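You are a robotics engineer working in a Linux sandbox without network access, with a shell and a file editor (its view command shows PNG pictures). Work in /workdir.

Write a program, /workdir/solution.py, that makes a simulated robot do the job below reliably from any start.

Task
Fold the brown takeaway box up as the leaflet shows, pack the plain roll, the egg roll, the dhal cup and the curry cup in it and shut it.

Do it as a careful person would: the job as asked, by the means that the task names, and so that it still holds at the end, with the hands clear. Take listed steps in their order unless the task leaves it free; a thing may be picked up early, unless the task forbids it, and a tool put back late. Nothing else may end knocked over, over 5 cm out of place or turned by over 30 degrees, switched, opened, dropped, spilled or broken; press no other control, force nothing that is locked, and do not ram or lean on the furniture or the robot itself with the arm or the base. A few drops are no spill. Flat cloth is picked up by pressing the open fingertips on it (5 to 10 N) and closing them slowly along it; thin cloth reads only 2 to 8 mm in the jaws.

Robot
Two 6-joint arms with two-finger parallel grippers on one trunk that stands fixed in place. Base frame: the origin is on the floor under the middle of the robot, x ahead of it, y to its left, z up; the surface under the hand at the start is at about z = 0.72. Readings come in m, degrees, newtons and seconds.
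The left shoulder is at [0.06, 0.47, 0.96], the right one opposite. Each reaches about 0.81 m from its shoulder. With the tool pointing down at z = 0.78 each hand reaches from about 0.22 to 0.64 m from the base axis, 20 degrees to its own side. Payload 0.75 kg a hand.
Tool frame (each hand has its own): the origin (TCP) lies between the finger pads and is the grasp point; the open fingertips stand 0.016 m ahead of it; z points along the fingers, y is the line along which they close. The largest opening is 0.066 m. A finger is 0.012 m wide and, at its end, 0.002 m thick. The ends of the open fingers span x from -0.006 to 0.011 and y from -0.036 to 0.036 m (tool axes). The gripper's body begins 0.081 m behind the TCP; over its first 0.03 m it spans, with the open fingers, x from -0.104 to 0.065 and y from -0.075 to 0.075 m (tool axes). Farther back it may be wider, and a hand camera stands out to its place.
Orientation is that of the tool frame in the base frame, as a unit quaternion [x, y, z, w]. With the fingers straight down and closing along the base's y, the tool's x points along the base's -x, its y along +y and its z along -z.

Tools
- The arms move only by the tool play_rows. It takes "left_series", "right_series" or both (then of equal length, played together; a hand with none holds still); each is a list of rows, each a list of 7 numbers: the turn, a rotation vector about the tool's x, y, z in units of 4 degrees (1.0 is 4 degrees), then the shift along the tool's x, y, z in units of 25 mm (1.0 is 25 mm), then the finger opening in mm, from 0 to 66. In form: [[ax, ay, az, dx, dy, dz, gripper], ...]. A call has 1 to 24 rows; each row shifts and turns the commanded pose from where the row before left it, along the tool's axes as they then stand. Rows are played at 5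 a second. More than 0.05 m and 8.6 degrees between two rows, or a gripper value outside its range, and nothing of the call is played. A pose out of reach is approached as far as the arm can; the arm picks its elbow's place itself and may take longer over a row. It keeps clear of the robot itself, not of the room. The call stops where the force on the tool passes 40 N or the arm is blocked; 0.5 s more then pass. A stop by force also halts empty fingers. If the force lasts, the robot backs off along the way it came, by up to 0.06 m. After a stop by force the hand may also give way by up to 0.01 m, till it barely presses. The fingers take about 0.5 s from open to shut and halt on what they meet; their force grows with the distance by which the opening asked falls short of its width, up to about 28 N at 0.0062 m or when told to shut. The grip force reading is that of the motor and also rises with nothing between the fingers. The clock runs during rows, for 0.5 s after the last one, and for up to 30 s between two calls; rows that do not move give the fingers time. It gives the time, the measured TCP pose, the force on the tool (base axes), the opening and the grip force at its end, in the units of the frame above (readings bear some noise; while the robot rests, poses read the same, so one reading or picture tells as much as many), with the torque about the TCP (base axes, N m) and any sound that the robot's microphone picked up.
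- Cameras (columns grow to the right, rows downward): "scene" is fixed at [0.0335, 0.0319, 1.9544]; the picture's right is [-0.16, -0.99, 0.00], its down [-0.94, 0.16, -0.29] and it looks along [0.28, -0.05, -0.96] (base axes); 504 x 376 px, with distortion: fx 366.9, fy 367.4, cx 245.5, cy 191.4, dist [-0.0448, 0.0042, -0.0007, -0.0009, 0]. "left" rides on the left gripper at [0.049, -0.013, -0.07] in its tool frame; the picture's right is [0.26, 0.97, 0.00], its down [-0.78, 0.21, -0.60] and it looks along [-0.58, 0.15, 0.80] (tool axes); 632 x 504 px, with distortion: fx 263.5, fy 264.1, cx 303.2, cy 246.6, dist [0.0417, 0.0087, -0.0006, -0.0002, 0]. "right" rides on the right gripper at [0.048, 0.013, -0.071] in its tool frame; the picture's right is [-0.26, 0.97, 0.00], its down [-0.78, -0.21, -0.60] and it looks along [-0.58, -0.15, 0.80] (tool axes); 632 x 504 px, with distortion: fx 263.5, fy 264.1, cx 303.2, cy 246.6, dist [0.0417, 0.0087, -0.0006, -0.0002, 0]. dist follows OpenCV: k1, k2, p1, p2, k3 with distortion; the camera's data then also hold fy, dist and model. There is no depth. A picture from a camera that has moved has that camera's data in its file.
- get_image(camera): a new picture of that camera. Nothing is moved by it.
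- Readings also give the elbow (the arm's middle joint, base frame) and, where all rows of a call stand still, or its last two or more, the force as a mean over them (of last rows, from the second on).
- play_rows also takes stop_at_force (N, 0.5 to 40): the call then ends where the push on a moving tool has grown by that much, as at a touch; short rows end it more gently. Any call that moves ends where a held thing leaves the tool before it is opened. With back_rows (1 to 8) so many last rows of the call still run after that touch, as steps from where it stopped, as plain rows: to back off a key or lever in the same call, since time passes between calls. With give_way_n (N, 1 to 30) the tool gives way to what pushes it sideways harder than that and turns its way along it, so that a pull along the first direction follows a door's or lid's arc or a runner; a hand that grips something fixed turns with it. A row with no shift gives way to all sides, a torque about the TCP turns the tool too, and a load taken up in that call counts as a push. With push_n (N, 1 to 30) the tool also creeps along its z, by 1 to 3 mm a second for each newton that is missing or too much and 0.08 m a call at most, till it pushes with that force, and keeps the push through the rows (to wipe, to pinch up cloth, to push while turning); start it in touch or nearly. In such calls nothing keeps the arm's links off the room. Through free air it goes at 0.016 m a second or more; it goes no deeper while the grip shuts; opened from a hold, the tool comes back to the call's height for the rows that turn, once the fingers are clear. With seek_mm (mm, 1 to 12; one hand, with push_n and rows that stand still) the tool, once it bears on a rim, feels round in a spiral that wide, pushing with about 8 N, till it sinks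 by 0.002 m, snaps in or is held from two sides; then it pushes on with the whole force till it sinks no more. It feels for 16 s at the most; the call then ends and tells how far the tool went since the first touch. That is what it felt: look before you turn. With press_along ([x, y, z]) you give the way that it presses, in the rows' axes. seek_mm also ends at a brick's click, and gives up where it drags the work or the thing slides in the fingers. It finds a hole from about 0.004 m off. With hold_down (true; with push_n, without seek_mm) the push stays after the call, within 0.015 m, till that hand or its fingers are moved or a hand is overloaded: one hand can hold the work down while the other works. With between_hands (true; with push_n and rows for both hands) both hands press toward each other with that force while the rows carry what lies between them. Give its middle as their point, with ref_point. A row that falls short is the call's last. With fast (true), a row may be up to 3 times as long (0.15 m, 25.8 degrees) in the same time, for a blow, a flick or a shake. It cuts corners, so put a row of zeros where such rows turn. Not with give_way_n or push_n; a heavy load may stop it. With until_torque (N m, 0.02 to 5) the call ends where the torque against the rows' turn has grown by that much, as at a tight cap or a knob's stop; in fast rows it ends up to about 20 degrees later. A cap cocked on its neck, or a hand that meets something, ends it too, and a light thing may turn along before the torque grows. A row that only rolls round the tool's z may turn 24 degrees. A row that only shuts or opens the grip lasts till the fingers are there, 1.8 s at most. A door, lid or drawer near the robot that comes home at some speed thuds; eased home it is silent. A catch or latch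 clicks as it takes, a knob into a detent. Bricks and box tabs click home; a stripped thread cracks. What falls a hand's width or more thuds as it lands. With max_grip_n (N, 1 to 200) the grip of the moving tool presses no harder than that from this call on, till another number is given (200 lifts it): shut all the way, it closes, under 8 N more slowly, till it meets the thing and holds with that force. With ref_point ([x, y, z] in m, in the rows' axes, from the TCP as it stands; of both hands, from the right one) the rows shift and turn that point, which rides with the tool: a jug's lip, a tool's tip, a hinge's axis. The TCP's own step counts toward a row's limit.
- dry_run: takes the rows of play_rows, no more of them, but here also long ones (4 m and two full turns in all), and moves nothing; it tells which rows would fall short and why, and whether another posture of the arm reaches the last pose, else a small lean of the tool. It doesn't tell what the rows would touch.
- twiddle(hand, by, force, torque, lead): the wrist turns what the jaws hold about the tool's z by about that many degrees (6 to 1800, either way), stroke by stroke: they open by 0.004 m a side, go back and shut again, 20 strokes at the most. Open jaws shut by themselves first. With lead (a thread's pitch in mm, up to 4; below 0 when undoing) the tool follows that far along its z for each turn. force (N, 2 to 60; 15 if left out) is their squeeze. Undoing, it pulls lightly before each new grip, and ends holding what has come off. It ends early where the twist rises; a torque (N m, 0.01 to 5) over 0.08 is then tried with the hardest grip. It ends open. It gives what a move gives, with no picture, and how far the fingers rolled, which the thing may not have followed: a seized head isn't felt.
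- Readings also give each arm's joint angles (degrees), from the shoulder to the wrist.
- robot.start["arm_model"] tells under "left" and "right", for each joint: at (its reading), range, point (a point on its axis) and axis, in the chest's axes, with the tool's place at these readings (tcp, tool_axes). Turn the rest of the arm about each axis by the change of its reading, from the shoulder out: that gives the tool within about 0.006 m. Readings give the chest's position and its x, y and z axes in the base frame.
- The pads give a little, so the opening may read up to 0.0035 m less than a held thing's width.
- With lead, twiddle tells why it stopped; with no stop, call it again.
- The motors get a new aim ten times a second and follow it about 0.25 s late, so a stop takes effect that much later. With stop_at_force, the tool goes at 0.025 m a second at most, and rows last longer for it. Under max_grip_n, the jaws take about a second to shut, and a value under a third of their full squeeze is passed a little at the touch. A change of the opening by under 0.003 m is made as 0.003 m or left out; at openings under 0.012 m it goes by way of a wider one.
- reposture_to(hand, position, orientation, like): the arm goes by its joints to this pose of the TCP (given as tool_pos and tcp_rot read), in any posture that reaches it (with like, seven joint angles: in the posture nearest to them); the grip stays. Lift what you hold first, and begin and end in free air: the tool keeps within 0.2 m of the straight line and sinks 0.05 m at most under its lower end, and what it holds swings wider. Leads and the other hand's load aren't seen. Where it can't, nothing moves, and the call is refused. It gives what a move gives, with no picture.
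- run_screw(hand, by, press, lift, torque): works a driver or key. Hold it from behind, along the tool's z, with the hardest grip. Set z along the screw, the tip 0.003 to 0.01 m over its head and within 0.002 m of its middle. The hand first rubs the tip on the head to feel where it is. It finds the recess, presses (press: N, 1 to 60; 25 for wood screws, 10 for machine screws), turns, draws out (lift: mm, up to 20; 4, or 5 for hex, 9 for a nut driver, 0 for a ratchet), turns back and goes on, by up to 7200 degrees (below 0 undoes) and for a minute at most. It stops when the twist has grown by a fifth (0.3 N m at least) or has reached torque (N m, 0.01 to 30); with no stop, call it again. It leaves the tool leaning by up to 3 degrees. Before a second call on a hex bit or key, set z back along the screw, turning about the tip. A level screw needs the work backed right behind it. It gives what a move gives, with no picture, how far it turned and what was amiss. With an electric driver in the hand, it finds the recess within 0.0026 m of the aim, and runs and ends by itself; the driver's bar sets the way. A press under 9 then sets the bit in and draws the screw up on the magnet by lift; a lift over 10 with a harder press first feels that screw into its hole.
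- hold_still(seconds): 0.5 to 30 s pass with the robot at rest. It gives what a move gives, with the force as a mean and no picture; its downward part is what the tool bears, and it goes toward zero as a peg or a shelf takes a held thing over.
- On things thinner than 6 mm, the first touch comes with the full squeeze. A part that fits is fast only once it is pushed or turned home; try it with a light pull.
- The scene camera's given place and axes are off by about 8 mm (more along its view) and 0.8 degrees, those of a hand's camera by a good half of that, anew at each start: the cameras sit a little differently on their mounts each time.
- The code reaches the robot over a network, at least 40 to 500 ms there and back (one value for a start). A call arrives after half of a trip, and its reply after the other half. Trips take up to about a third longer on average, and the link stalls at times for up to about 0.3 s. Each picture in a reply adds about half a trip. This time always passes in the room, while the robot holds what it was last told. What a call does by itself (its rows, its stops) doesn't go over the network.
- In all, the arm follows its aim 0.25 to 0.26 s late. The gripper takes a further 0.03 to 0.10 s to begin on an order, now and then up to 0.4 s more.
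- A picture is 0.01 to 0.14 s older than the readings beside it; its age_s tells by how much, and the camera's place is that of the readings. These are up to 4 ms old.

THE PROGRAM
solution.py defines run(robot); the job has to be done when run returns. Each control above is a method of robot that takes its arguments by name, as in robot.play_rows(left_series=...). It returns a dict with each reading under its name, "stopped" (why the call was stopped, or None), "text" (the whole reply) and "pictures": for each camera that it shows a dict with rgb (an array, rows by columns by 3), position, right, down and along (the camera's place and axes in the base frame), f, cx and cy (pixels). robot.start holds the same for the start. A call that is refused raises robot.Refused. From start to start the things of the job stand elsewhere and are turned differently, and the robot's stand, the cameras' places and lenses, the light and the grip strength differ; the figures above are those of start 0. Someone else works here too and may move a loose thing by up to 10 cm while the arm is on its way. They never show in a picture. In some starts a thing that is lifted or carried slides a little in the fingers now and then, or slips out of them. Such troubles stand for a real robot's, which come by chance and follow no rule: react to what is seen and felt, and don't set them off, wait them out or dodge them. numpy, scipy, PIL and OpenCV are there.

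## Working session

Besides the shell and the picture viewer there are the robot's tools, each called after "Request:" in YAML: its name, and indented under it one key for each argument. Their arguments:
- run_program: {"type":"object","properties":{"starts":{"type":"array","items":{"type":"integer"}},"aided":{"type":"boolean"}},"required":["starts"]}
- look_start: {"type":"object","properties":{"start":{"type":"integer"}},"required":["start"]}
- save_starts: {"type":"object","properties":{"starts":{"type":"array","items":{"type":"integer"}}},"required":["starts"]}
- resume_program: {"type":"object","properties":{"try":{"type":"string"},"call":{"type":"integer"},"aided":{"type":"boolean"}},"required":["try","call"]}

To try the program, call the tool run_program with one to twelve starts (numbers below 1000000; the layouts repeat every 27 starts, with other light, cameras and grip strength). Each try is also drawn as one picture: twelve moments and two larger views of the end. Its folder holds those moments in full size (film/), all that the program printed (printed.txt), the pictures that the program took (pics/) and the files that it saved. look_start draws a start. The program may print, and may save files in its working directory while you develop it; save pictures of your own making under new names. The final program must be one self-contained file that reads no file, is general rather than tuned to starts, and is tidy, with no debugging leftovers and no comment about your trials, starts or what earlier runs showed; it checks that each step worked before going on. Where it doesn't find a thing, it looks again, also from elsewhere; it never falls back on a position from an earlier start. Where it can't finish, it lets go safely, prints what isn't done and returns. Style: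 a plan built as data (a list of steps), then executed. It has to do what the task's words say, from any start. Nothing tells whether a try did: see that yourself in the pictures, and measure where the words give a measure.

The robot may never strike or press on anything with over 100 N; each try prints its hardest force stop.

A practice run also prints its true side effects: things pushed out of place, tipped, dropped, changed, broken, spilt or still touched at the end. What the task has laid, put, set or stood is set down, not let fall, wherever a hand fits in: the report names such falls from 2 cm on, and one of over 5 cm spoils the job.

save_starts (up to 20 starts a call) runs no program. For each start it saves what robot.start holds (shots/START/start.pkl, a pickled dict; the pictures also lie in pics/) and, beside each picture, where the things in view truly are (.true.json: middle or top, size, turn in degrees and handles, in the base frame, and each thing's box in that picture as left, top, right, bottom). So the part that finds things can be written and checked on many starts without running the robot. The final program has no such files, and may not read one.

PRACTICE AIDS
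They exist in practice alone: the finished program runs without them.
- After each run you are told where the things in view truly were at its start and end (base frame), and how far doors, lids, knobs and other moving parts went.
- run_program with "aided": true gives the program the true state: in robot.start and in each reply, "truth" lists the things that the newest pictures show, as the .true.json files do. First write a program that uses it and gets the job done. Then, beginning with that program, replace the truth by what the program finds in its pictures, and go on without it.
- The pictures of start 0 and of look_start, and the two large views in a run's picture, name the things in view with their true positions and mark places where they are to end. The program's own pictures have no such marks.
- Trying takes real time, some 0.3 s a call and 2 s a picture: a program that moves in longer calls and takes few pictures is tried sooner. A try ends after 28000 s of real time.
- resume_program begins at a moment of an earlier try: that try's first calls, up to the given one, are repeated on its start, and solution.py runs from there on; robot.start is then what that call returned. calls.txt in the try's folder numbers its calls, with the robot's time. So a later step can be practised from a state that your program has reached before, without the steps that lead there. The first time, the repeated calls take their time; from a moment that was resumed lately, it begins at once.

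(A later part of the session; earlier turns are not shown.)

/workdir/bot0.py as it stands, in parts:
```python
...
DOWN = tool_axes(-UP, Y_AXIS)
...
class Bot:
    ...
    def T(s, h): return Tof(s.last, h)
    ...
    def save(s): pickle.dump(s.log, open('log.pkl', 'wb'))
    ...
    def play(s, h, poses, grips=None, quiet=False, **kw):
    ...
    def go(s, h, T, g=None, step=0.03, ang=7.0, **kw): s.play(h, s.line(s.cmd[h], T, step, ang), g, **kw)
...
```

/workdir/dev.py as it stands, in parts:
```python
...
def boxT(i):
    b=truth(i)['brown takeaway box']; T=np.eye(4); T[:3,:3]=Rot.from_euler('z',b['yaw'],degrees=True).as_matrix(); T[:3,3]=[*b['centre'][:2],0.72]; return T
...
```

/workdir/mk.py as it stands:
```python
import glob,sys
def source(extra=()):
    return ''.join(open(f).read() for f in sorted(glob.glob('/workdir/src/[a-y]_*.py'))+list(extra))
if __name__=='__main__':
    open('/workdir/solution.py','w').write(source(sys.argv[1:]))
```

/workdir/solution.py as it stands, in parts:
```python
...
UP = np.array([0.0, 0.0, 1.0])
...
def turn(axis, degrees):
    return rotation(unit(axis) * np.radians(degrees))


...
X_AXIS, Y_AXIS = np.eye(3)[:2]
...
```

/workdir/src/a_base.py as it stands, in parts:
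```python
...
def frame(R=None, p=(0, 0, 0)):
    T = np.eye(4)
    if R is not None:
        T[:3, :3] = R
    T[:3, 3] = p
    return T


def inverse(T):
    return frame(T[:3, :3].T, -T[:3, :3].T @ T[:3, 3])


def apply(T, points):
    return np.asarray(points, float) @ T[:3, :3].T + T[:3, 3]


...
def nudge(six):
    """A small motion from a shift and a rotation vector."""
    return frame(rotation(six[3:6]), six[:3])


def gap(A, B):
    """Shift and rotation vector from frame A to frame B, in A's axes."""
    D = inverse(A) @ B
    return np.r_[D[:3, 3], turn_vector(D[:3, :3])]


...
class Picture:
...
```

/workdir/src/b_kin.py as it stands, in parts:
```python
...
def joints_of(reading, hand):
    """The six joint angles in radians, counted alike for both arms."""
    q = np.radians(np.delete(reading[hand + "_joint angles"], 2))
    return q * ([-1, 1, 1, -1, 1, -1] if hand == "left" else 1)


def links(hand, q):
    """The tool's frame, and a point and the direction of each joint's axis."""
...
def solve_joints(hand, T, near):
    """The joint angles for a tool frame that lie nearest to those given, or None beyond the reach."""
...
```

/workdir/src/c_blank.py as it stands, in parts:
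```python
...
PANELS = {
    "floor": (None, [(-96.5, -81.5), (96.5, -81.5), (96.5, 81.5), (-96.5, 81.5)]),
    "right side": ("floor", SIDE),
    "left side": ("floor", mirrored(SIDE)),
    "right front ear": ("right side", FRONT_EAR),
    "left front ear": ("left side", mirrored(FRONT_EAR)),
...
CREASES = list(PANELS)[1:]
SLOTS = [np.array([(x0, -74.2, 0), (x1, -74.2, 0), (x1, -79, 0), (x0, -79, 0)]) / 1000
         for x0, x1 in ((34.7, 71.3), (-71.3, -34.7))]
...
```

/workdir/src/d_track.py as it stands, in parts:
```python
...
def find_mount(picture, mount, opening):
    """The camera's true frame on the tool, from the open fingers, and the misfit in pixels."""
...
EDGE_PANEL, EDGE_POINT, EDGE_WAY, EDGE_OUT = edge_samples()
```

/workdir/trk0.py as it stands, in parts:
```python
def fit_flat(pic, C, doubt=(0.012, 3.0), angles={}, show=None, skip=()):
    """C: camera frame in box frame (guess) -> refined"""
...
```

View /workdir/v/a.png

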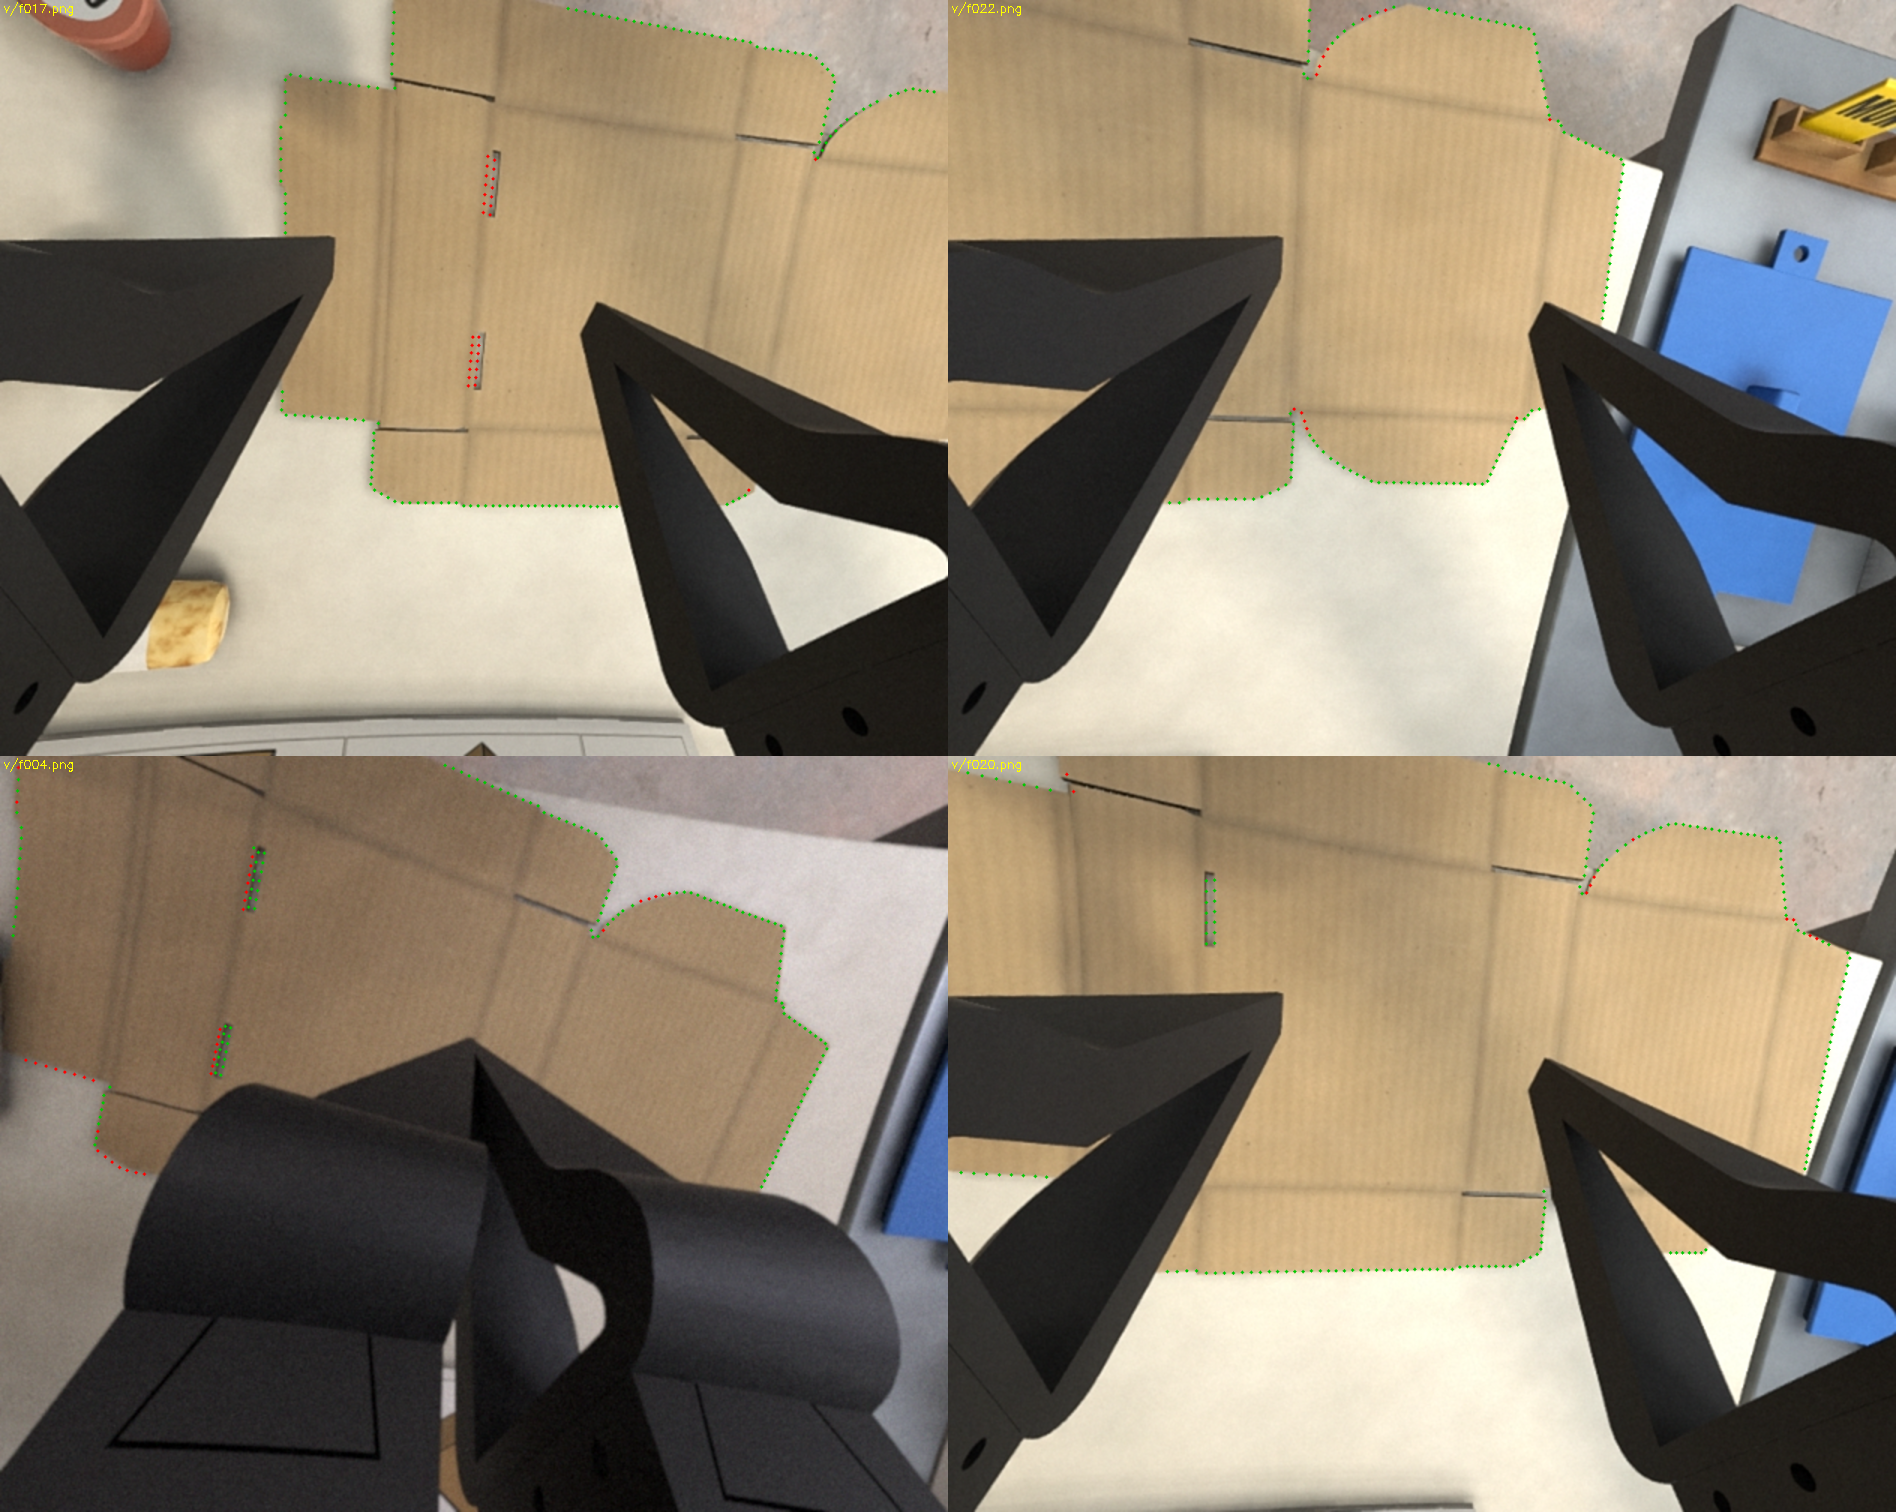

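Request:
run_program:
  starts: [0,6]
  aided: true

```text
start 0: the program ran to its end; ended at 104 s after 57 calls; force stops 0; side effects: none; picture: runs/005_start0/film.png
truly, at the start (base frame, m): brown takeaway box middle [0.371, 0.312, 0.721], turned 9.0 degrees; plain roll middle [0.619, 0.075, 0.733], turned 6.0 degrees; brown takeaway box inside top [0.371, 0.314, 0.723], turned 9.0 degrees; egg roll middle [0.47, -0.033, 0.733], turned -77.0 degrees; dhal cup middle [0.456, 0.054, 0.734], turned -112.0 degrees; curry cup middle [0.315, 0.034, 0.734], turned -126.0 degrees; brown takeaway box back wall middle [0.354, 0.419, 0.721], turned to -0.0 degrees (shut 90.0, open 0.0); brown takeaway box right back ear middle [0.476, 0.438, 0.721], turned to 0.0 degrees (shut 90.0, open 0.0); brown takeaway box right side middle [0.493, 0.332, 0.721], turned to 0.0 degrees (shut 90.0, open 0.0); brown takeaway box left back ear middle [0.233, 0.399, 0.721], turned to 0.0 degrees (shut 90.0, open 0.0); brown takeaway box left side middle [0.25, 0.293, 0.721], turned to -0.0 degrees (shut 90.0, open 0.0); brown takeaway box lid middle [0.338, 0.521, 0.721], turned to -0.0 degrees (shut 90.0, open 0.0); brown takeaway box front wall middle [0.388, 0.205, 0.721], turned to -0.0 degrees (shut 90.0, open 0.0); brown takeaway box right lid wing middle [0.448, 0.542, 0.721], turned to 0.0 degrees (shut 90.0, open 0.0); brown takeaway box wall top middle [0.393, 0.176, 0.721], turned to -0.0 degrees (shut 90.0, open 0.0); brown takeaway box right front ear middle [0.51, 0.226, 0.721], turned to -0.0 degrees (shut 90.0, open 0.0)
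truly, at the end (base frame, m): brown takeaway box middle [0.371, 0.312, 0.721], turned 9.0 degrees; plain roll middle [0.619, 0.075, 0.733], turned 6.0 degrees; brown takeaway box inside top [0.371, 0.314, 0.723], turned 9.0 degrees; egg roll middle [0.47, -0.033, 0.733], turned -77.0 degrees; dhal cup middle [0.456, 0.054, 0.734], turned -112.0 degrees; curry cup middle [0.315, 0.034, 0.734], turned -126.0 degrees; brown takeaway box lid middle [0.338, 0.521, 0.721], turned to -0.0 degrees (shut 90.0, open 0.0); brown takeaway box back wall middle [0.354, 0.419, 0.721], turned to -0.0 degrees (shut 90.0, open 0.0); brown takeaway box right lid wing middle [0.448, 0.542, 0.721], turned to 0.0 degrees (shut 90.0, open 0.0); brown takeaway box right back ear middle [0.476, 0.438, 0.721], turned to 0.0 degrees (shut 90.0, open 0.0); brown takeaway box lid flap middle [0.322, 0.618, 0.721], turned to -0.0 degrees (shut 90.0, open 0.0); brown takeaway box left lid wing middle [0.226, 0.506, 0.721], turned to 0.0 degrees (shut 90.0, open 0.0); brown takeaway box left back ear middle [0.233, 0.399, 0.721], turned to 0.0 degrees (shut 90.0, open 0.0); brown takeaway box right side middle [0.493, 0.332, 0.721], turned to 0.0 degrees (shut 90.0, open 0.0); brown takeaway box left side middle [0.25, 0.293, 0.721], turned to -0.0 degrees (shut 90.0, open 0.0); blue tub lid middle [0.395, 0.76, 0.736], turned 0.0 degrees
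truly, parts that move: brown takeaway box back wall turns from 90 (shut) to 0 (open) degrees: -0 at the start, -0 to -0 on the way, -0 at the end; brown takeaway box right back ear turns from 90 (shut) to 0 (open) degrees: 0 at the start, 0 to 0 on the way, 0 at the end; brown takeaway box right side turns from 90 (shut) to 0 (open) degrees: 0 at the start, 0 to 0 on the way, 0 at the end; brown takeaway box left back ear turns from 90 (shut) to 0 (open) degrees: 0 at the start, 0 to 0 on the way, 0 at the end; brown takeaway box left side turns from 90 (shut) to 0 (open) degrees: -0 at the start, -0 to -0 on the way, -0 at the end; brown takeaway box lid turns from 90 (shut) to 0 (open) degrees: -0 at the start, -0 to -0 on the way, -0 at the end; brown takeaway box front wall turns from 90 (shut) to 0 (open) degrees: -0 at the start, -0 to -0 on the way, -0 at the end; brown takeaway box right lid wing turns from 90 (shut) to 0 (open) degrees: 0 at the start, 0 to 0 on the way, 0 at the end
 0.1
 left t 18.3 cmd [0.4282 0.4718 0.8233] err [-0.5 -2.9  0.7] [-0.7 -0.1 -0.7] F [-5.4, 1.4, 0.9] w 0.066 0.1
 left t 22.5 cmd [0.4374 0.3739 0.7919] err [ 3.2  0.8 -1. ] [-0.4  0.4  0.1] F [4.4, -1.4, -0.4] w 0.066 0.0
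 left t 27.0 cmd [0.3032 0.5436 0.8253] err [ 1.8 -4.7  1.3] [-0.7 -0.6  0.3] F [-3.6, -3.0, 0.8] w 0.066 0.0
 left t 31.8 cmd [0.3069 0.5298 0.7956] err [ 2.8 -2.6 -0.3] [-0.6 -0.1  0.3] F [4.2, 1.1, -2.1] w 0.066 0.0
 left t 34.7 cmd [0.3396 0.2971 0.8168] err [-0.2  2.2  1.5] [ 0.3 -0.6 -0.3] F [-3.3, 3.1, 0.8] w 0.066 0.1
 left t 37.2 cmd [0.3096 0.4537 0.7834] err [ 5.7 -6.7  3.4] [-0.8 -0.7 -0.2] F [0.5, -0.8, 2.2] w 0.066 0.1
 left t 41.4 cmd [0.4223 0.4039 0.8016] err [ 0.2 -2.7  1.8] [-0.2 -0.  -0.9] F [-6.2, 1.1, 1.2] w 0.066 0.0
 left t 46.6 cmd [0.3578 0.4669 0.8185] err [ 0.4 -4.7  1.4] [-0.1 -0.2  0.4] F [-4.4, -1.3, 2.1] w 0.066 0.1
 left t 50.5 cmd [0.4084 0.3884 0.7926] err [ 5.1 -0.1  3.4] [ 0.  -0.7  0.2] F [0.6, 0.7, 2.9] w 0.066 0.0
 left t 54.8 cmd [0.303  0.1393 0.7861] err [ 3.3  2.5 -0.5] [ 0.7 -0.6  0.3] F [-3.5, 4.3, 1.9] w 0.066 0.1
 left t 59.1 cmd [0.3063 0.4508 0.7861] err [ 2.7 -3.2 -2.1] [-0.5  0.1 -0.6] F [2.2, -0.1, -2.9] w 0.066 0.1
 left t 61.6 cmd [0.3694 0.3201 0.8218] err [-1.9  1.2 -6. ] [0.8 1.2 0.8] F [-0.4, -0.4, -3.9] w 0.066 0.0
 left t 69.0 cmd [0.4003 0.3933 0.7861] err [ 4.4 -3.7  2.3] [-0.4 -0.6 -0.9] F [1.6, -1.4, 0.4] w 0.066 0.1
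 left t 72.8 cmd [0.4383 0.4677 0.7904] err [ 1.9 -4.9 -2.8] [-0.6  0.8 -0.3] F [4.7, 0.5, -2.5] w 0.066 0.0
 left t 77.0 cmd [0.2977 0.2318 0.8161] err [0.2 0.7 0.8] [0.4 0.1 0.8] F [-4.8, 1.9, 0.7] w 0.066 0.2
 left t 81.3 cmd [0.2671 0.4545 0.8009] err [ 5.1 -3.7  0.8] [-0.3 -0.2  0.3] F [3.3, -0.4, -2.7] w 0.066 0.1
 left t 84.1 cmd [0.3688 0.2995 0.8251] err [1.4 2.8 1.5] [0.3 0.1 0.7] F [-3.9, 2.6, 2.0] w 0.066 0.1
 left t 86.3 cmd [0.4127 0.2529 0.7885] err [1.3 2.1 1.2] [ 0.2 -0.5  0.5] F [-3.3, 2.2, 1.3] w 0.066 0.0
 left t 90.9 cmd [0.4189 0.3345 0.8106] err [1.1 2.7 1.6] [ 0.4  0.  -0.1] F [-1.7, 3.9, 2.5] w 0.066 0.2
 left t 95.0 cmd [0.3057 0.296  0.8188] err [-1.  -0.5 -1.2] [ 0.5 -0.1 -0.2] F [-2.2, 0.3, -0.3] w 0.066 0.0
 left t 98.6 cmd [0.4383 0.4239 0.8209] err [-1.3 -1.2  0. ] [-0.3  0.1 -0.6] F [-4.6, 0.2, 1.8] w 0.066 0.0
 left t 101.2 cmd [0.3161 0.5213 0.8414] err [ 4.2 -4.2 -0.4] [-0.8 -0.3 -0.3] F [4.6, 0.1, -2.7] w 0.066 0.1
 left t 103.7 cmd [0.3799 0.4827 0.8437] err [-1.7 -0.7  1.1] [-0.4  0.2  0. ] F [-4.0, 1.1, 1.5] w 0.066 0.0

start 6: the program ran to its end; ended at 98 s after 57 calls; force stops 0; side effects: none; picture: runs/005_start6/film.png
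truly, at the start (base frame, m): brown takeaway box middle [0.476, 0.202, 0.721], turned -4.0 degrees; plain roll middle [0.585, -0.045, 0.733], turned -97.0 degrees; brown takeaway box inside top [0.477, 0.203, 0.723], turned -4.0 degrees; egg roll middle [0.526, -0.149, 0.733], turned -81.0 degrees; dhal cup middle [0.331, -0.113, 0.734], turned -54.0 degrees; curry cup middle [0.468, -0.062, 0.734], turned 3.0 degrees; brown takeaway box left side middle [0.354, 0.211, 0.721], turned to 0.0 degrees (shut 90.0, open 0.0); brown takeaway box left front ear middle [0.346, 0.103, 0.721], turned to -0.0 degrees (shut 90.0, open 0.0); brown takeaway box left back ear middle [0.362, 0.318, 0.721], turned to 0.0 degrees (shut 90.0, open 0.0); brown takeaway box front wall middle [0.469, 0.094, 0.721], turned to -0.0 degrees (shut 90.0, open 0.0); brown takeaway box wall top middle [0.466, 0.064, 0.721], turned to -0.0 degrees (shut 90.0, open 0.0); brown takeaway box back wall middle [0.484, 0.31, 0.721], turned to -0.0 degrees (shut 90.0, open 0.0); brown takeaway box inner wall middle [0.464, 0.035, 0.721], turned to -0.0 degrees (shut 90.0, open 0.0); brown takeaway box right side middle [0.599, 0.193, 0.721], turned to 0.0 degrees (shut 90.0, open 0.0); brown takeaway box left lid wing middle [0.38, 0.424, 0.721], turned to 0.0 degrees (shut 90.0, open 0.0); brown takeaway box right front ear middle [0.591, 0.086, 0.721], turned to -0.0 degrees (shut 90.0, open 0.0)
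truly, at the end (base frame, m): brown takeaway box middle [0.476, 0.202, 0.721], turned -4.0 degrees; plain roll middle [0.585, -0.045, 0.733], turned -97.0 degrees; brown takeaway box inside top [0.477, 0.203, 0.723], turned -4.0 degrees; egg roll middle [0.526, -0.149, 0.733], turned -81.0 degrees; dhal cup middle [0.331, -0.113, 0.734], turned -54.0 degrees; curry cup middle [0.468, -0.062, 0.734], turned 3.0 degrees; brown takeaway box back wall middle [0.484, 0.31, 0.721], turned to -0.0 degrees (shut 90.0, open 0.0); brown takeaway box right back ear middle [0.607, 0.3, 0.721], turned to 0.0 degrees (shut 90.0, open 0.0); brown takeaway box lid middle [0.492, 0.412, 0.721], turned to 0.0 degrees (shut 90.0, open 0.0); brown takeaway box right lid wing middle [0.604, 0.408, 0.721], turned to 0.0 degrees (shut 90.0, open 0.0); brown takeaway box right side middle [0.599, 0.193, 0.721], turned to 0.0 degrees (shut 90.0, open 0.0); brown takeaway box left back ear middle [0.362, 0.318, 0.721], turned to 0.0 degrees (shut 90.0, open 0.0); brown takeaway box left lid wing middle [0.38, 0.424, 0.721], turned to 0.0 degrees (shut 90.0, open 0.0); brown takeaway box lid flap middle [0.499, 0.511, 0.721], turned to 0.0 degrees (shut 90.0, open 0.0); brown takeaway box left side middle [0.354, 0.211, 0.721], turned to 0.0 degrees (shut 90.0, open 0.0); brown takeaway box front wall middle [0.469, 0.094, 0.721], turned to -0.0 degrees (shut 90.0, open 0.0)
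truly, parts that move: brown takeaway box left side turns from 90 (shut) to 0 (open) degrees: 0 at the start, 0 to 0 on the way, 0 at the end; brown takeaway box left front ear turns from 90 (shut) to 0 (open) degrees: -0 at the start, -0 to -0 on the way, -0 at the end; brown takeaway box left back ear turns from 90 (shut) to 0 (open) degrees: 0 at the start, 0 to 0 on the way, 0 at the end; brown takeaway box front wall turns from 90 (shut) to 0 (open) degrees: -0 at the start, -0 to -0 on the way, -0 at the end; brown takeaway box wall top turns from 90 (shut) to 0 (open) degrees: -0 at the start, -0 to -0 on the way, -0 at the end; brown takeaway box back wall turns from 90 (shut) to 0 (open) degrees: -0 at the start, -0 to -0 on the way, -0 at the end; brown takeaway box inner wall turns from 90 (shut) to 0 (open) degrees: -0 at the start, -0 to -0 on the way, -0 at the end; brown takeaway box right side turns from 90 (shut) to 0 (open) degrees: 0 at the start, 0 to 0 on the way, 0 at the end

 left t 17.4 cmd [0.4385 0.1676 0.8299] err [ 1.9  1.9 -7. ] [0.1 0.3 0.9] F [4.7, -5.4, -2.4] w 0.0659 0.0
 left t 22.0 cmd [0.462  0.4429 0.8253] err [-0.9 -4.3 -0.5] [-0.5 -0.1 -0.5] F [-7.4, 0.4, 1.1] w 0.0659 0.1
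 left t 26.4 cmd [0.4625 0.4287 0.7956] err [ 1.2 -2.1 -4.6] [-1.   0.4  0.1] F [5.0, 0.7, -3.2] w 0.0659 0.1
 left t 29.2 cmd [0.4421 0.1946 0.8168] err [0.7 1.8 1.4] [-0.2 -0.1 -0.3] F [-5.6, 3.5, 1.3] w 0.0659 0.0
 left t 31.7 cmd [0.4481 0.3538 0.7834] err [ 2.  -5.8  4.8] [-1.2 -0.2 -0.3] F [1.7, -0.9, 2.0] w 0.0659 0.1
 left t 34.3 cmd [0.4031 0.2733 0.8086] err [ 2.3  0.9 -2.7] [0.1 0.5 0.8] F [4.8, -3.0, -2.5] w 0.0659 0.0
 left t 37.1 cmd [0.533  0.1439 0.7909] err [ 1.2  3.9 -0.6] [0.2 0.4 0.7] F [-7.2, 6.0, 1.2] w 0.0659 0.1
 left t 39.8 cmd [0.3537 0.1313 0.8105] err [ 5.   0.2 -4.9] [0.6 0.  0.4] F [4.1, -5.3, -3.3] w 0.0659 0.1
 left t 44.4 cmd [0.3727 0.2016 0.8052] err [-0.6 -0.4  1.3] [ 0.1 -0.2 -0.7] F [-3.1, 2.4, 0.9] w 0.0659 0.1
 left t 48.5 cmd [0.5766 0.3386 0.7904] err [-2.8 -3.2  0.2] [-0.4  0.5  0.2] F [-6.4, 1.1, 2.4] w 0.0659 0.1
 left t 52.5 cmd [0.3866 0.1404 0.8161] err [-1.4  4.4 -6.1] [0.6 0.9 0.8] F [-0.2, 0.6, -2.3] w 0.0659 0.0
 left t 56.8 cmd [0.4068 0.3642 0.8009] err [ 0.1 -5.4 -2.4] [-0.6  0.6  0.3] F [4.7, -2.3, -2.3] w 0.0659 0.0
 left t 59.4 cmd [0.471  0.1904 0.8251] err [0.6 3.6 0.4] [0.  0.6 0.1] F [-4.1, 3.6, 0.9] w 0.0659 0.1
 left t 61.5 cmd [0.5033 0.135  0.7885] err [3.  3.7 1.6] [-0.1  0.3  0.9] F [-5.5, 6.4, 1.8] w 0.0659 0.0
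 left t 63.7 cmd [0.4876 0.1997 0.8061] err [ 0.8 -1.9 -5.7] [ 0.4  0.8 -0.2] F [6.1, -2.8, -3.2] w 0.0659 0.1
 left t 67.7 cmd [0.5277 0.2132 0.8106] err [1.6 3.8 1.3] [0.1 0.2 0.1] F [-5.3, 6.9, 1.1] w 0.0659 0.1
 left t 71.7 cmd [0.4088 0.2011 0.8188] err [-2.3 -0.5 -1.3] [0.3 0.2 0.3] F [-4.0, 1.4, -0.7] w 0.0659 0.0
 left t 75.2 cmd [0.5668 0.2959 0.8209] err [-2.3 -2.7  0.4] [-0.3  0.4 -0.3] F [-7.4, 3.4, -0.3] w 0.0659 0.0
 left t 80.0 cmd [0.4385 0.092  0.8204] err [ 2.3  2.  -3.1] [0.4 0.3 0.3] F [-0.4, -0.2, 0.1] w 0.0659 0.1
 left t 84.7 cmd [0.523  0.3663 0.8437] err [-0.9 -3.3 -7.4] [-0.5  0.6  0.5] F [6.7, -3.3, -2.3] w 0.0659 0.0
 left t 87.1 cmd [0.443  0.226  0.8439] err [-0.1  1.4  0.2] [ 0.1  0.5 -0.1] F [-4.4, 4.7, 1.4] w 0.0659 0.1
 left t 94.1 cmd [0.4342 0.29   0.8325] err [ 0.1 -2.9 -4.6] [-0.   0.5 -0.8] F [5.7, -2.5, -4.0] w 0.0659 0.2
 left t 97.6 cmd [0.5343 0.3305 0.8217] err [0.5 0.8 0.2] [-0.6  0.   0.9] F [-9.5, 5.2, 1.3] w 0.0659 0.1
```

```bash
cd /workdir; head -50 runs/005_start0/printed.txt | cut -c1-250 | grep -v "^left_\|^right_\|^chest\| left t"; cat >> bot0.py <<'E'
import builtins
def print(*a, **k):
    with open('out.txt', 'a') as f: builtins.print(*a, file=f, **k)
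E
sed -i 's/(x0, -74.2, 0), (x1, -74.2, 0), (x1, -79, 0), (x0, -79, 0)/(x0, -72.8, 0), (x1, -72.8, 0), (x1, -77.2, 0), (x0, -77.2, 0)/' src/c_blank.py
cat > an1.py <<'E'
from dev import *
exec(open('trk0.py').read())
def Tof(r, h): return frame(Rotation.from_quat(r[h + '_tcp_rot']).as_matrix(), r[h + '_tool_pos'])
acc={}; out={}
for i in (0,6):
    log=pickle.load(open(f'runs/005_start{i}/log.pkl','rb')); B=boxT(i); B[2,3]=.7215; out[i]=[]
    for e in log:
        if e['kind']!='pic': continue
        pic=Picture(e['pic']); T=Tof(e['last'],'left'); M0=inverse(T)@pic.pose
        M,mis=find_mount(pic,M0,0.066)
        C,info=fit_flat(pic,inverse(B)@T@M)
        out[i].append((joints_of(e['last'],'left'),T,M,B@C,info,e['cmd']['left'],M0))
        if info['good']>60 and info['good']>0.7*info['n']:
            d=np.linalg.norm(EDGE_POINT[info['idx']]-C[:3,3],axis=1)
            for k,r,dd in zip(info['idx'],info['r'],d): acc.setdefault(k,[]).append(-r*dd/263*1000)
    print('mount nominal',np.mean([o[6][:3,3] for o in out[i]],0),np.std([o[6][:3,3] for o in out[i]],0),'fit',np.mean([o[2][:3,3] for o in out[i]],0),np.std([o[2][:3,3] for o in out[i]],0))
pickle.dump(out,open('an1.pkl','wb'))
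names=list(PANELS); seg={}
for k,v in acc.items(): seg.setdefault((names[EDGE_PANEL[k]],tuple(EDGE_OUT[k,:2].round(2)), round(float(EDGE_POINT[k]@EDGE_OUT[k])*1000)),[]).extend(v)
print('; '.join(f'{k[0]} {np.array(k[1])} {k[2]}: {np.median(v):.2f}({len(v)})' for k,v in sorted(seg.items()) if len(v)>5 and abs(np.median(v))>0.2))
E
python3 an1.py
```

```text
every row is in reach
left hand would fall short: row 1 (row 1: the arm is stretched; short by 0.273 m and 0.0 degrees; no clear posture reaches the last pose from here)
mount nominal [ 0.0491 -0.0128 -0.0713] [0.0007 0.0009 0.0005] fit [ 0.0451 -0.0142 -0.0764] [0.0009 0.001  0.0024]
mount nominal [ 0.048  -0.0124 -0.0717] [0.0008 0.001  0.0005] fit [ 0.0517 -0.0132 -0.0768] [0.0001 0.0001 0.0001]
floor [ 0. -1.] 73: -0.24(269); inner wall [-1.   -0.04] 100: -0.55(163); inner wall [ 0. -1.] 194: 0.25(211); left back ear [-0.87  0.49] 187: -0.53(28); left back ear [0. 1.] 137: 0.22(89); left front ear [ 0. -1.] 137: 0.22(144); left lid wing [-0.92 -0.39] 51: -0.73(26); left lid wing [-0.86 -0.5 ] 25: -1.22(27); left lid wing [-0.76 -0.64] -10: -0.99(18); left lid wing [-0.34 -0.94] -102: 0.55(47); lid [-1. -0.] 92: 0.92(45); lid [0. 1.] 288: -0.42(30); lid [ 1. -0.] 92: 0.54(59); right back ear [0.87 0.49] 187: -0.22(101); right lid wing [ 0.34 -0.94] -102: 0.93(61); right lid wing [ 0.76 -0.64] -10: -0.59(50); right lid wing [ 0.86 -0.5 ] 25: -0.84(75); right lid wing [ 0.92 -0.39] 51: -0.41(71)
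```

```bash
cd /workdir; cat > an2.py <<'E'
from dev import *
out=pickle.load(open('an1.pkl','rb'))
np.set_printoptions(precision=2,suppress=True,linewidth=220)
for i,L in out.items():
    M=frame(Rot.from_matrix([o[2][:3,:3] for o in L]).mean().as_matrix(),np.median([o[2][:3,3] for o in L],0))
    for q,T,_,C,info,cmd,M0 in L[:18]:
        qr=solve_joints('left',T,q); qc=solve_joints('left',cmd,q); Tt=C@inverse(M); qt=solve_joints('left',Tt,q)
        print(np.degrees(q).round(0),'read-cmd',np.degrees(qr-qc),'true-read',np.degrees(qt-qr),'tip',(Tt[:3,3]-T[:3,3])*1000,info['good'],info['n'],(M0[:3,3]*1000).round(1))
    print()
E
python3 an2.py | tr -s ' '
```

```text
[-18. -4. 105. -0. 80. -18.] read-cmd [0. 0. 0. 0. 0. 0.] true-read [-0.44 0.99 -1.09 0.85 1.03 -2.08] tip [ 2.14 -0.3 -0.05] 180 181 [ 49.2 -11.8 -71.3]
[-15. 7. 139. 24. 53. -49.] read-cmd [-0.38 -0.73 -0.65 -0.51 0.25 0.34] true-read [-0.18 0.92 -1.39 0.46 1.64 -1.4 ] tip [4.03 0.89 1.74] 105 109 [ 49.4 -11.6 -69.6]
[-39. 28. 97. 26. 54. 103.] read-cmd [-0.16 -0.16 0.14 0.42 0.34 -0.46] true-read [ 0.38 0.74 -1.12 -0.17 0.71 -0.12] tip [ 3.89 1. -0.89] 129 133 [ 49. -13.6 -71.3]
[-52. 20. 118. 39. 57. 114.] read-cmd [ 0.47 1.1 -0.82 0.41 -0.07 -0.64] true-read [-0.58 0.31 -0.02 1.36 0.66 -2.32] tip [ 0.63 -0.05 0.76] 134 152 [ 47.9 -14.1 -71. ]
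[-12. 35. 93. 22. 83. 53.] read-cmd [-0.27 -0.43 0.36 -0.37 -0.4 0.66] true-read [-0.54 0.97 -1.53 0.73 1.71 -2.07] tip [ 2.92 -1.45 1.54] 115 129 [ 50.1 -13.3 -70.6]
[-26. 26. 113. 35. 46. -58.] read-cmd [ 0.55 0.45 -0.79 -0.78 0.05 1.13] true-read [-0.57 -0.22 -0.06 1.07 0.66 -2.02] tip [ 0.55 -1.07 3.06] 80 87 [ 49.3 -10.9 -70.4]
[ 24. 18. 122. -12. 69. 121.] read-cmd [-0.29 -0.32 0.23 -1.18 -0.08 0.35] true-read [-0.77 0.27 -0.56 0.61 0.77 -2.13] tip [ 0.77 -1.4 0.86] 134 147 [ 49.3 -13.7 -71.5]
[ 13. 3. 150. -0. 14. -3.] read-cmd [-0.34 0.37 -0.47 -2.06 0.18 1.26] true-read [-0.27 0.54 -1.09 -0.18 1.55 -1.06] tip [ 2.24 -0.91 -0.16] 70 72 [ 48.7 -11.9 -71.5]
[-24. 15. 123. -18. 46. -29.] read-cmd [ 0.01 -0.59 0.41 0.68 -0.25 -0.18] true-read [-0.88 0.32 -0.51 1.11 0.69 -2.48] tip [-1.77 -2.23 -0.43] 112 126 [ 49.4 -12.8 -71.9]
[-16. 18. 130. 19. 50. -45.] read-cmd [-0.59 -0.46 -0.92 -0.99 0.29 0.59] true-read [-0.32 0.81 -1.4 0.69 1.7 -1.65] tip [3.91 0.48 1.27] 97 102 [ 49. -10.9 -70.5]
[ -10. 36. 93. -2. 78. -121.] read-cmd [-0.44 -0.15 -0.17 0.05 0.25 0.44] true-read [-0.13 0.61 -1.09 0.66 1.24 -2.02] tip [1.59 1.09 0.78] 72 80 [ 47.1 -13.1 -71.5]
[ 13. 30. 108. -23. 80. 35.] read-cmd [-0.5 -0.4 0.39 -0.69 -0.31 -0.38] true-read [-0.66 0.1 -0.59 0.76 1. -1.99] tip [-0.46 -1.24 1.96] 131 142 [ 49.8 -12.8 -71.6]
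[ 1. 18. 140. -105. 27. 171.] read-cmd [-0.13 -0.27 -0.59 -0.03 -0.19 -0.28] true-read [-0.72 0.17 -0.69 0.02 0.41 -2.12] tip [ 3.65 -5.68 2.16] 75 75 [ 49.2 -12.6 -71.7]
[-51. 38. 90. -5. 69. 104.] read-cmd [ 0.19 0.13 -0.17 0.86 0.14 -0.72] true-read [-0.16 0.51 -0.85 0.68 1.43 -1.3 ] tip [0.1 1.33 0.32] 64 64 [ 48.8 -13.7 -71.4]
[ -6. 27. 119. 1. 67. 54.] read-cmd [-0.4 0.72 -0.76 -0.37 0.13 0.57] true-read [-0.57 0.91 -0.9 0.52 1.06 -2.14] tip [ 0.59 -0.87 -1.02] 37 44 [ 50.2 -13.7 -70.8]
[-26. 19. 116. 1. 52. 62.] read-cmd [-0.03 1.28 -0.43 0.14 0.61 -0.89] true-read [-0.35 0.23 -0.56 1.07 0.89 -2.11] tip [0.76 0.65 0.92] 125 127 [ 49.7 -13.4 -71.6]
[ -6. 37. 97. -14. 76. -85.] read-cmd [-0.48 0.05 -0.94 -0.07 0.34 0.47] true-read [-0.21 0.85 -1.41 0.57 1.53 -2.11] tip [1.59 0.12 0.14] 79 91 [ 48.3 -11.8 -71.1]
[ 7. 20. 126. -41. 24. 20.] read-cmd [-0.59 0.91 -0.92 0.37 0.78 -0.93] true-read [-0.64 0.3 -0.11 -1.14 -0.14 0.03] tip [ 1.19 -4.98 -0.95] 62 69 [ 48.8 -12.8 -71.7]

[-42. 12. 85. -0. 84. -41.] read-cmd [0. 0. 0. 0. 0. 0.] true-read [-3.38 -0.83 1.84 5.61 -2.85 -3.56] tip [-1.85 -5.34 -2.71] 281 285 [ 47.7 -11.4 -71.9]
[ -48. 34. 96. 29. 32. -149.] read-cmd [ 0.37 -0.18 0.08 -0.54 0.32 0.96] true-read [-2.34 0.29 -0.11 5.74 -0.84 -3.37] tip [ -4.61 -15.17 2.9 ] 205 232 [ 47.3 -14.1 -71.4]
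[-24. 28. 105. 22. 64. -40.] read-cmd [-0.39 0.52 -0.04 -0.56 -0.58 -0.34] true-read [-2.34 -0.35 0.67 4.43 -1.29 -2.31] tip [ 5.43 -6.11 2.97] 124 131 [ 47.7 -10.6 -71.2]
[-42. 54. 47. 20. 72. 123.] read-cmd [ 0.35 0.25 -0.53 -0.3 0.5 0.19] true-read [-1.43 0.66 -0.83 3.43 -0.95 -0.6 ] tip [ 2.63 -9. 2.24] 143 145 [ 49.1 -13.5 -72.1]
[-51. 37. 88. 38. 61. 134.] read-cmd [ 0.39 1.05 -0.48 -0.22 -0.06 -0.48] true-read [-2.38 0.04 0.68 4.74 -1.21 -2.39] tip [ -1.95 -13.83 3.39] 143 163 [ 48.2 -14.4 -71.3]
[ 3. 38. 84. -15. 85. 110.] read-cmd [-0.41 -0.07 0.32 -0.43 -0.23 0.45] true-read [-1.7 -1.21 2.22 3.73 -2.78 -1.28] tip [-4.38 0.91 -4.76] 192 198 [ 48.4 -12.5 -71.8]
[ -7. 22. 118. 2. 27. -13.] read-cmd [ 0.22 0.95 -0.52 -2.18 -0.15 1.8 ] true-read [-2.17 -0.66 0.85 5.54 -1.75 -3.56] tip [ 1.47 -7.68 3.09] 71 73 [ 47.4 -11.6 -71.4]
[-30. 36. 84. -15. 65. -28.] read-cmd [ 0.24 -0.27 0.19 -0.02 0. 0.53] true-read [-2.16 -0.41 1.07 4.7 -2.75 -2.68] tip [-0.47 -2.65 -4.66] 91 103 [ 47.3 -12.4 -72.1]
[-25. 37. 93. 17. 67. -35.] read-cmd [-0.16 -0.52 -0.58 -1.1 0.19 0.93] true-read [-2.26 -0.13 0.75 4.87 -1.7 -2.6 ] tip [ 5.05 -4.89 0.72] 105 109 [ 47.6 -10.9 -70.3]
[-36. 17. 127. 44. 18. -68.] read-cmd [ 0.3 0.76 -0.76 -1.4 0.46 0.94] true-read [-2.57 0.6 -1.01 4.9 -0.06 -2.92] tip [ 0.17 -18.14 2.56] 85 86 [ 47.9 -11.3 -71.5]
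[-39. 44. 78. 23. 40. -38.] read-cmd [ 0.37 0.07 -0.13 -0.21 0.52 -0.07] true-read [-2.07 0.23 0.29 6.12 -1.73 -3.35] tip [ -0.62 -13.61 2.57] 87 87 [ 47.1 -11.6 -71.4]
[ -58. 25. 117. 64. 26. -100.] read-cmd [ 0.49 1.24 -1.02 -0.24 0.28 0.58] true-read [-2.64 0.86 -0.17 6.68 -0.21 -4.3 ] tip [ -9.92 -17.68 -0.38] 142 149 [ 47.7 -11.3 -71.7]
[ -51. 29. 103. 25. 55. -168.] read-cmd [-0.25 -0.27 0.26 0.42 -0.1 0.16] true-read [-2.48 0.49 -0.77 3.9 -0.4 -2.16] tip [ 0.91 -14.37 2.89] 148 160 [ 46.7 -13.6 -71.7]
[ -9. 39. 88. -24. 39. -3.] read-cmd [-0.29 -0.18 0.28 -0.32 0.28 -0.45] true-read [-2.1 -1.3 2.61 4.24 -4.01 -1.24] tip [-4.84 -6.21 -1.01] 64 71 [ 46.6 -12.6 -71.9]
[-35. 32. 97. -31. 52. 66.] read-cmd [ 0.37 0.48 0.55 -0.1 -0.15 -0.39] true-read [-2.24 -0.36 0.92 4.51 -2.86 -1.73] tip [-4.12 -1.99 -6.16] 92 93 [ 48.5 -12.1 -72.2]
[-16. 22. 114. -4. 46. 169.] read-cmd [-0.4 0.78 -0.67 -1.04 0.35 0.05] true-read [-2.18 0.25 -0.16 4.15 -0.59 -1.96] tip [ 0.98 -3.87 -1.39] 57 64 [ 47.9 -13.7 -72.3]
[-34. 26. 106. -0. 22. 147.] read-cmd [ 0.61 -0.14 -0.06 -1.5 0.73 1.73] true-read [-1.82 0.26 -0.8 4.49 -0.31 -1.36] tip [ -0.88 -11.45 2.68] 121 121 [ 49.4 -13.4 -71.7]
[-38. 47. 69. 4. 56. 156.] read-cmd [ 0.58 0. -0.36 -0.34 0.53 -0.12] true-read [-1.76 0.74 -0.98 4.2 -0.45 -1.16] tip [ 1.55 -7.72 -0.83] 114 118 [ 48.9 -13.2 -72.1]
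```

```bash
cd /workdir; cat > an3.py <<'E'
from dev import *
from scipy.optimize import least_squares
out=pickle.load(open('an1.pkl','rb'))
np.set_printoptions(precision=2,suppress=True,linewidth=220)
def grav(q):
    T,P,A=links('left',q); tau=np.zeros(6)
    for j0,c,m in ((1,(P[1]+P[2])/2,0.8),(2,P[2]+0.5*(P[3]-P[2]),0.85),(4,P[4]+0.3*(T[:3,3]-P[4]),0.3),(5,apply(T,[-0.015,0,-0.11]),0.65)):
        for j in range(j0+1): tau[j]+=A[j]@np.cross(c-P[j],[0,0,-9.81*m])
    return tau
for src in ('tcp','cam'):
  for i,L in out.items():
    M=frame(Rot.from_matrix([o[2][:3,:3] for o in L]).mean().as_matrix(),np.median([o[2][:3,3] for o in L],0))
    M0m=frame(Rot.from_matrix([o[6][:3,:3] for o in L]).mean().as_matrix(),np.mean([o[6][:3,3] for o in L],0))
    D=[]
    for q,T,_,C,info,cmd,M0 in L:
        if src=='cam': T=T@M0@inverse(M0m)
        qr=solve_joints('left',T,q); qc=solve_joints('left',cmd,q)
        W=np.linalg.cholesky(np.linalg.inv(np.linalg.inv(info['H'])+np.diag(np.r_[[0.0005]*3,[0.002]*3]**2))).T
        D.append((qr,np.tanh((qc-qr)/np.radians(0.2)),grav(qr),C,W,info['good']))
    for name,mask in (('off',[1,1,0,0,0,0]),('+mount',[1,1,1,0,0,0]),('+dir',[1,1,1,1,0,0]),('+grav',[1,1,1,0,1,0]),('+dir+grav',[1,1,1,1,1,0]),('all',[1,1,1,1,1,1])):
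        mk_=np.repeat(mask,6)
        def pred(x,d):
            x=x*mk_
            return nudge(x[6:12])@links('left',d[0]+x[:6]+x[18:24]*d[1]+x[24:30]*d[2]/[1,4,3,.5,.5,.1]+x[30:36]*np.tanh(d[2]/0.05))[0]@M@nudge(x[12:18])
        pri=np.r_[[.06]*6,[.003]*3,.002,.002,.01,[.001]*3,[.005]*3,[.01]*18]
        f=lambda x: np.concatenate([d[4]@gap(d[3],pred(x,d)) for d in D]+[x/pri])
        x=least_squares(f,np.zeros(36),loss='soft_l1',x_scale=0.01).x
        E=np.array([((pred(x,d)@inverse(M))[:3,3]-(d[3]@inverse(M))[:3,3])*1000 for d in D if d[5]>70])
        print(src,i,name,'tip sd',E.std(0),'chi',np.sqrt(np.mean(f(x)**2)).round(2))
        if name=='all' and src=='tcp': print(np.degrees(x.reshape(6,6))[[0,3,4,5]],x[6:18]*1000)
E
python3 an3.py
```

```text
tcp 0 off tip sd [1.37 0.9  0.98] chi 1.18
tcp 0 +mount tip sd [1.45 0.82 0.9 ] chi 1.11
tcp 0 +dir tip sd [1.41 0.87 0.89] chi 1.07
tcp 0 +grav tip sd [1.46 0.79 0.91] chi 1.08
tcp 0 +dir+grav tip sd [1.42 0.85 0.89] chi 1.05
tcp 0 all tip sd [1.35 0.84 0.88] chi 1.03
[[-0.08 -0.16 -0.08  0.68  1.05 -1.87]
 [-0.   -0.01  0.01  0.03  0.06  0.11]
 [ 0.    0.1  -0.13  0.37  0.16 -0.02]
 [-0.   -0.   -0.   -0.17 -0.1  -0.13]] [ 1.11  0.75 -1.49  1.02 -0.43 -5.71 -0.46  0.44  0.34  2.44  1.88  1.83]
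tcp 6 off tip sd [1.94 0.95 1.31] chi 1.41
tcp 6 +mount tip sd [1.94 0.96 1.31] chi 1.26
tcp 6 +dir tip sd [1.83 0.92 1.27] chi 1.23
tcp 6 +grav tip sd [1.93 0.94 1.23] chi 1.22
tcp 6 +dir+grav tip sd [1.83 0.89 1.22] chi 1.19
tcp 6 all tip sd [1.9  0.83 1.22] chi 1.16
[[-0.99 -0.01 -0.15  4.15 -1.53 -1.01]
 [-0.05 -0.01  0.02  0.15  0.04  0.09]
 [-0.    0.11  0.18  0.44  0.04 -0.08]
 [-0.   -0.   -0.   -0.2  -0.11 -0.03]] [ 0.21 -2.45 -3.75  3.24 -7.57 -2.75 -0.14 -0.04 -0.31 -5.06  0.85  0.73]
cam 0 off tip sd [1.34 0.94 0.98] chi 0.97
cam 0 +mount tip sd [1.35 0.83 0.97] chi 0.9
cam 0 +dir tip sd [1.34 0.81 0.99] chi 0.86
cam 0 +grav tip sd [1.37 0.82 0.93] chi 0.88
cam 0 +dir+grav tip sd [1.34 0.81 0.97] chi 0.85
cam 0 all tip sd [1.31 0.81 0.98] chi 0.85
cam 6 off tip sd [1.89 0.98 1.24] chi 1.34
cam 6 +mount tip sd [1.91 0.96 1.27] chi 1.17
cam 6 +dir tip sd [1.9  0.82 1.24] chi 1.15
cam 6 +grav tip sd [1.89 0.93 1.16] chi 1.14
cam 6 +dir+grav tip sd [1.87 0.82 1.17] chi 1.13
cam 6 all tip sd [1.91 0.76 1.17] chi 1.11
```

```bash
cd /workdir
cat > t4.py <<'E'
def run(robot):
    b=Bot(robot); h='left'
    for P,R in (([0.45,0.25,0.80],DOWN),([0.33,0.33,0.80],turn(X_AXIS,20)@turn(UP,90)@DOWN)):
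        b.go(h,frame(R,P))
        q=solve_joints(h,b.cmd[h],b.q(h)); q0=q.copy()
        for d in [0.3]*9+[-0.3]*9+[3,0,-3,0]:
            q=q+np.radians(d)*np.array([1,1,-1,1,1,1])
            b.play(h,[links(h,q)[0]],quiet=True)
            print(np.degrees(q-q0)[0].round(1),(np.degrees(solve_joints(h,b.T(h),q)-q0)*[1,1,-1,1,1,1]).round(2),(np.degrees(b.q(h)-q0)*[1,1,-1,1,1,1]).round(1),b.last['left_force'])
    b.save()
E
python3 mk.py bot0.py t4.py
```

```text
(no output)
```

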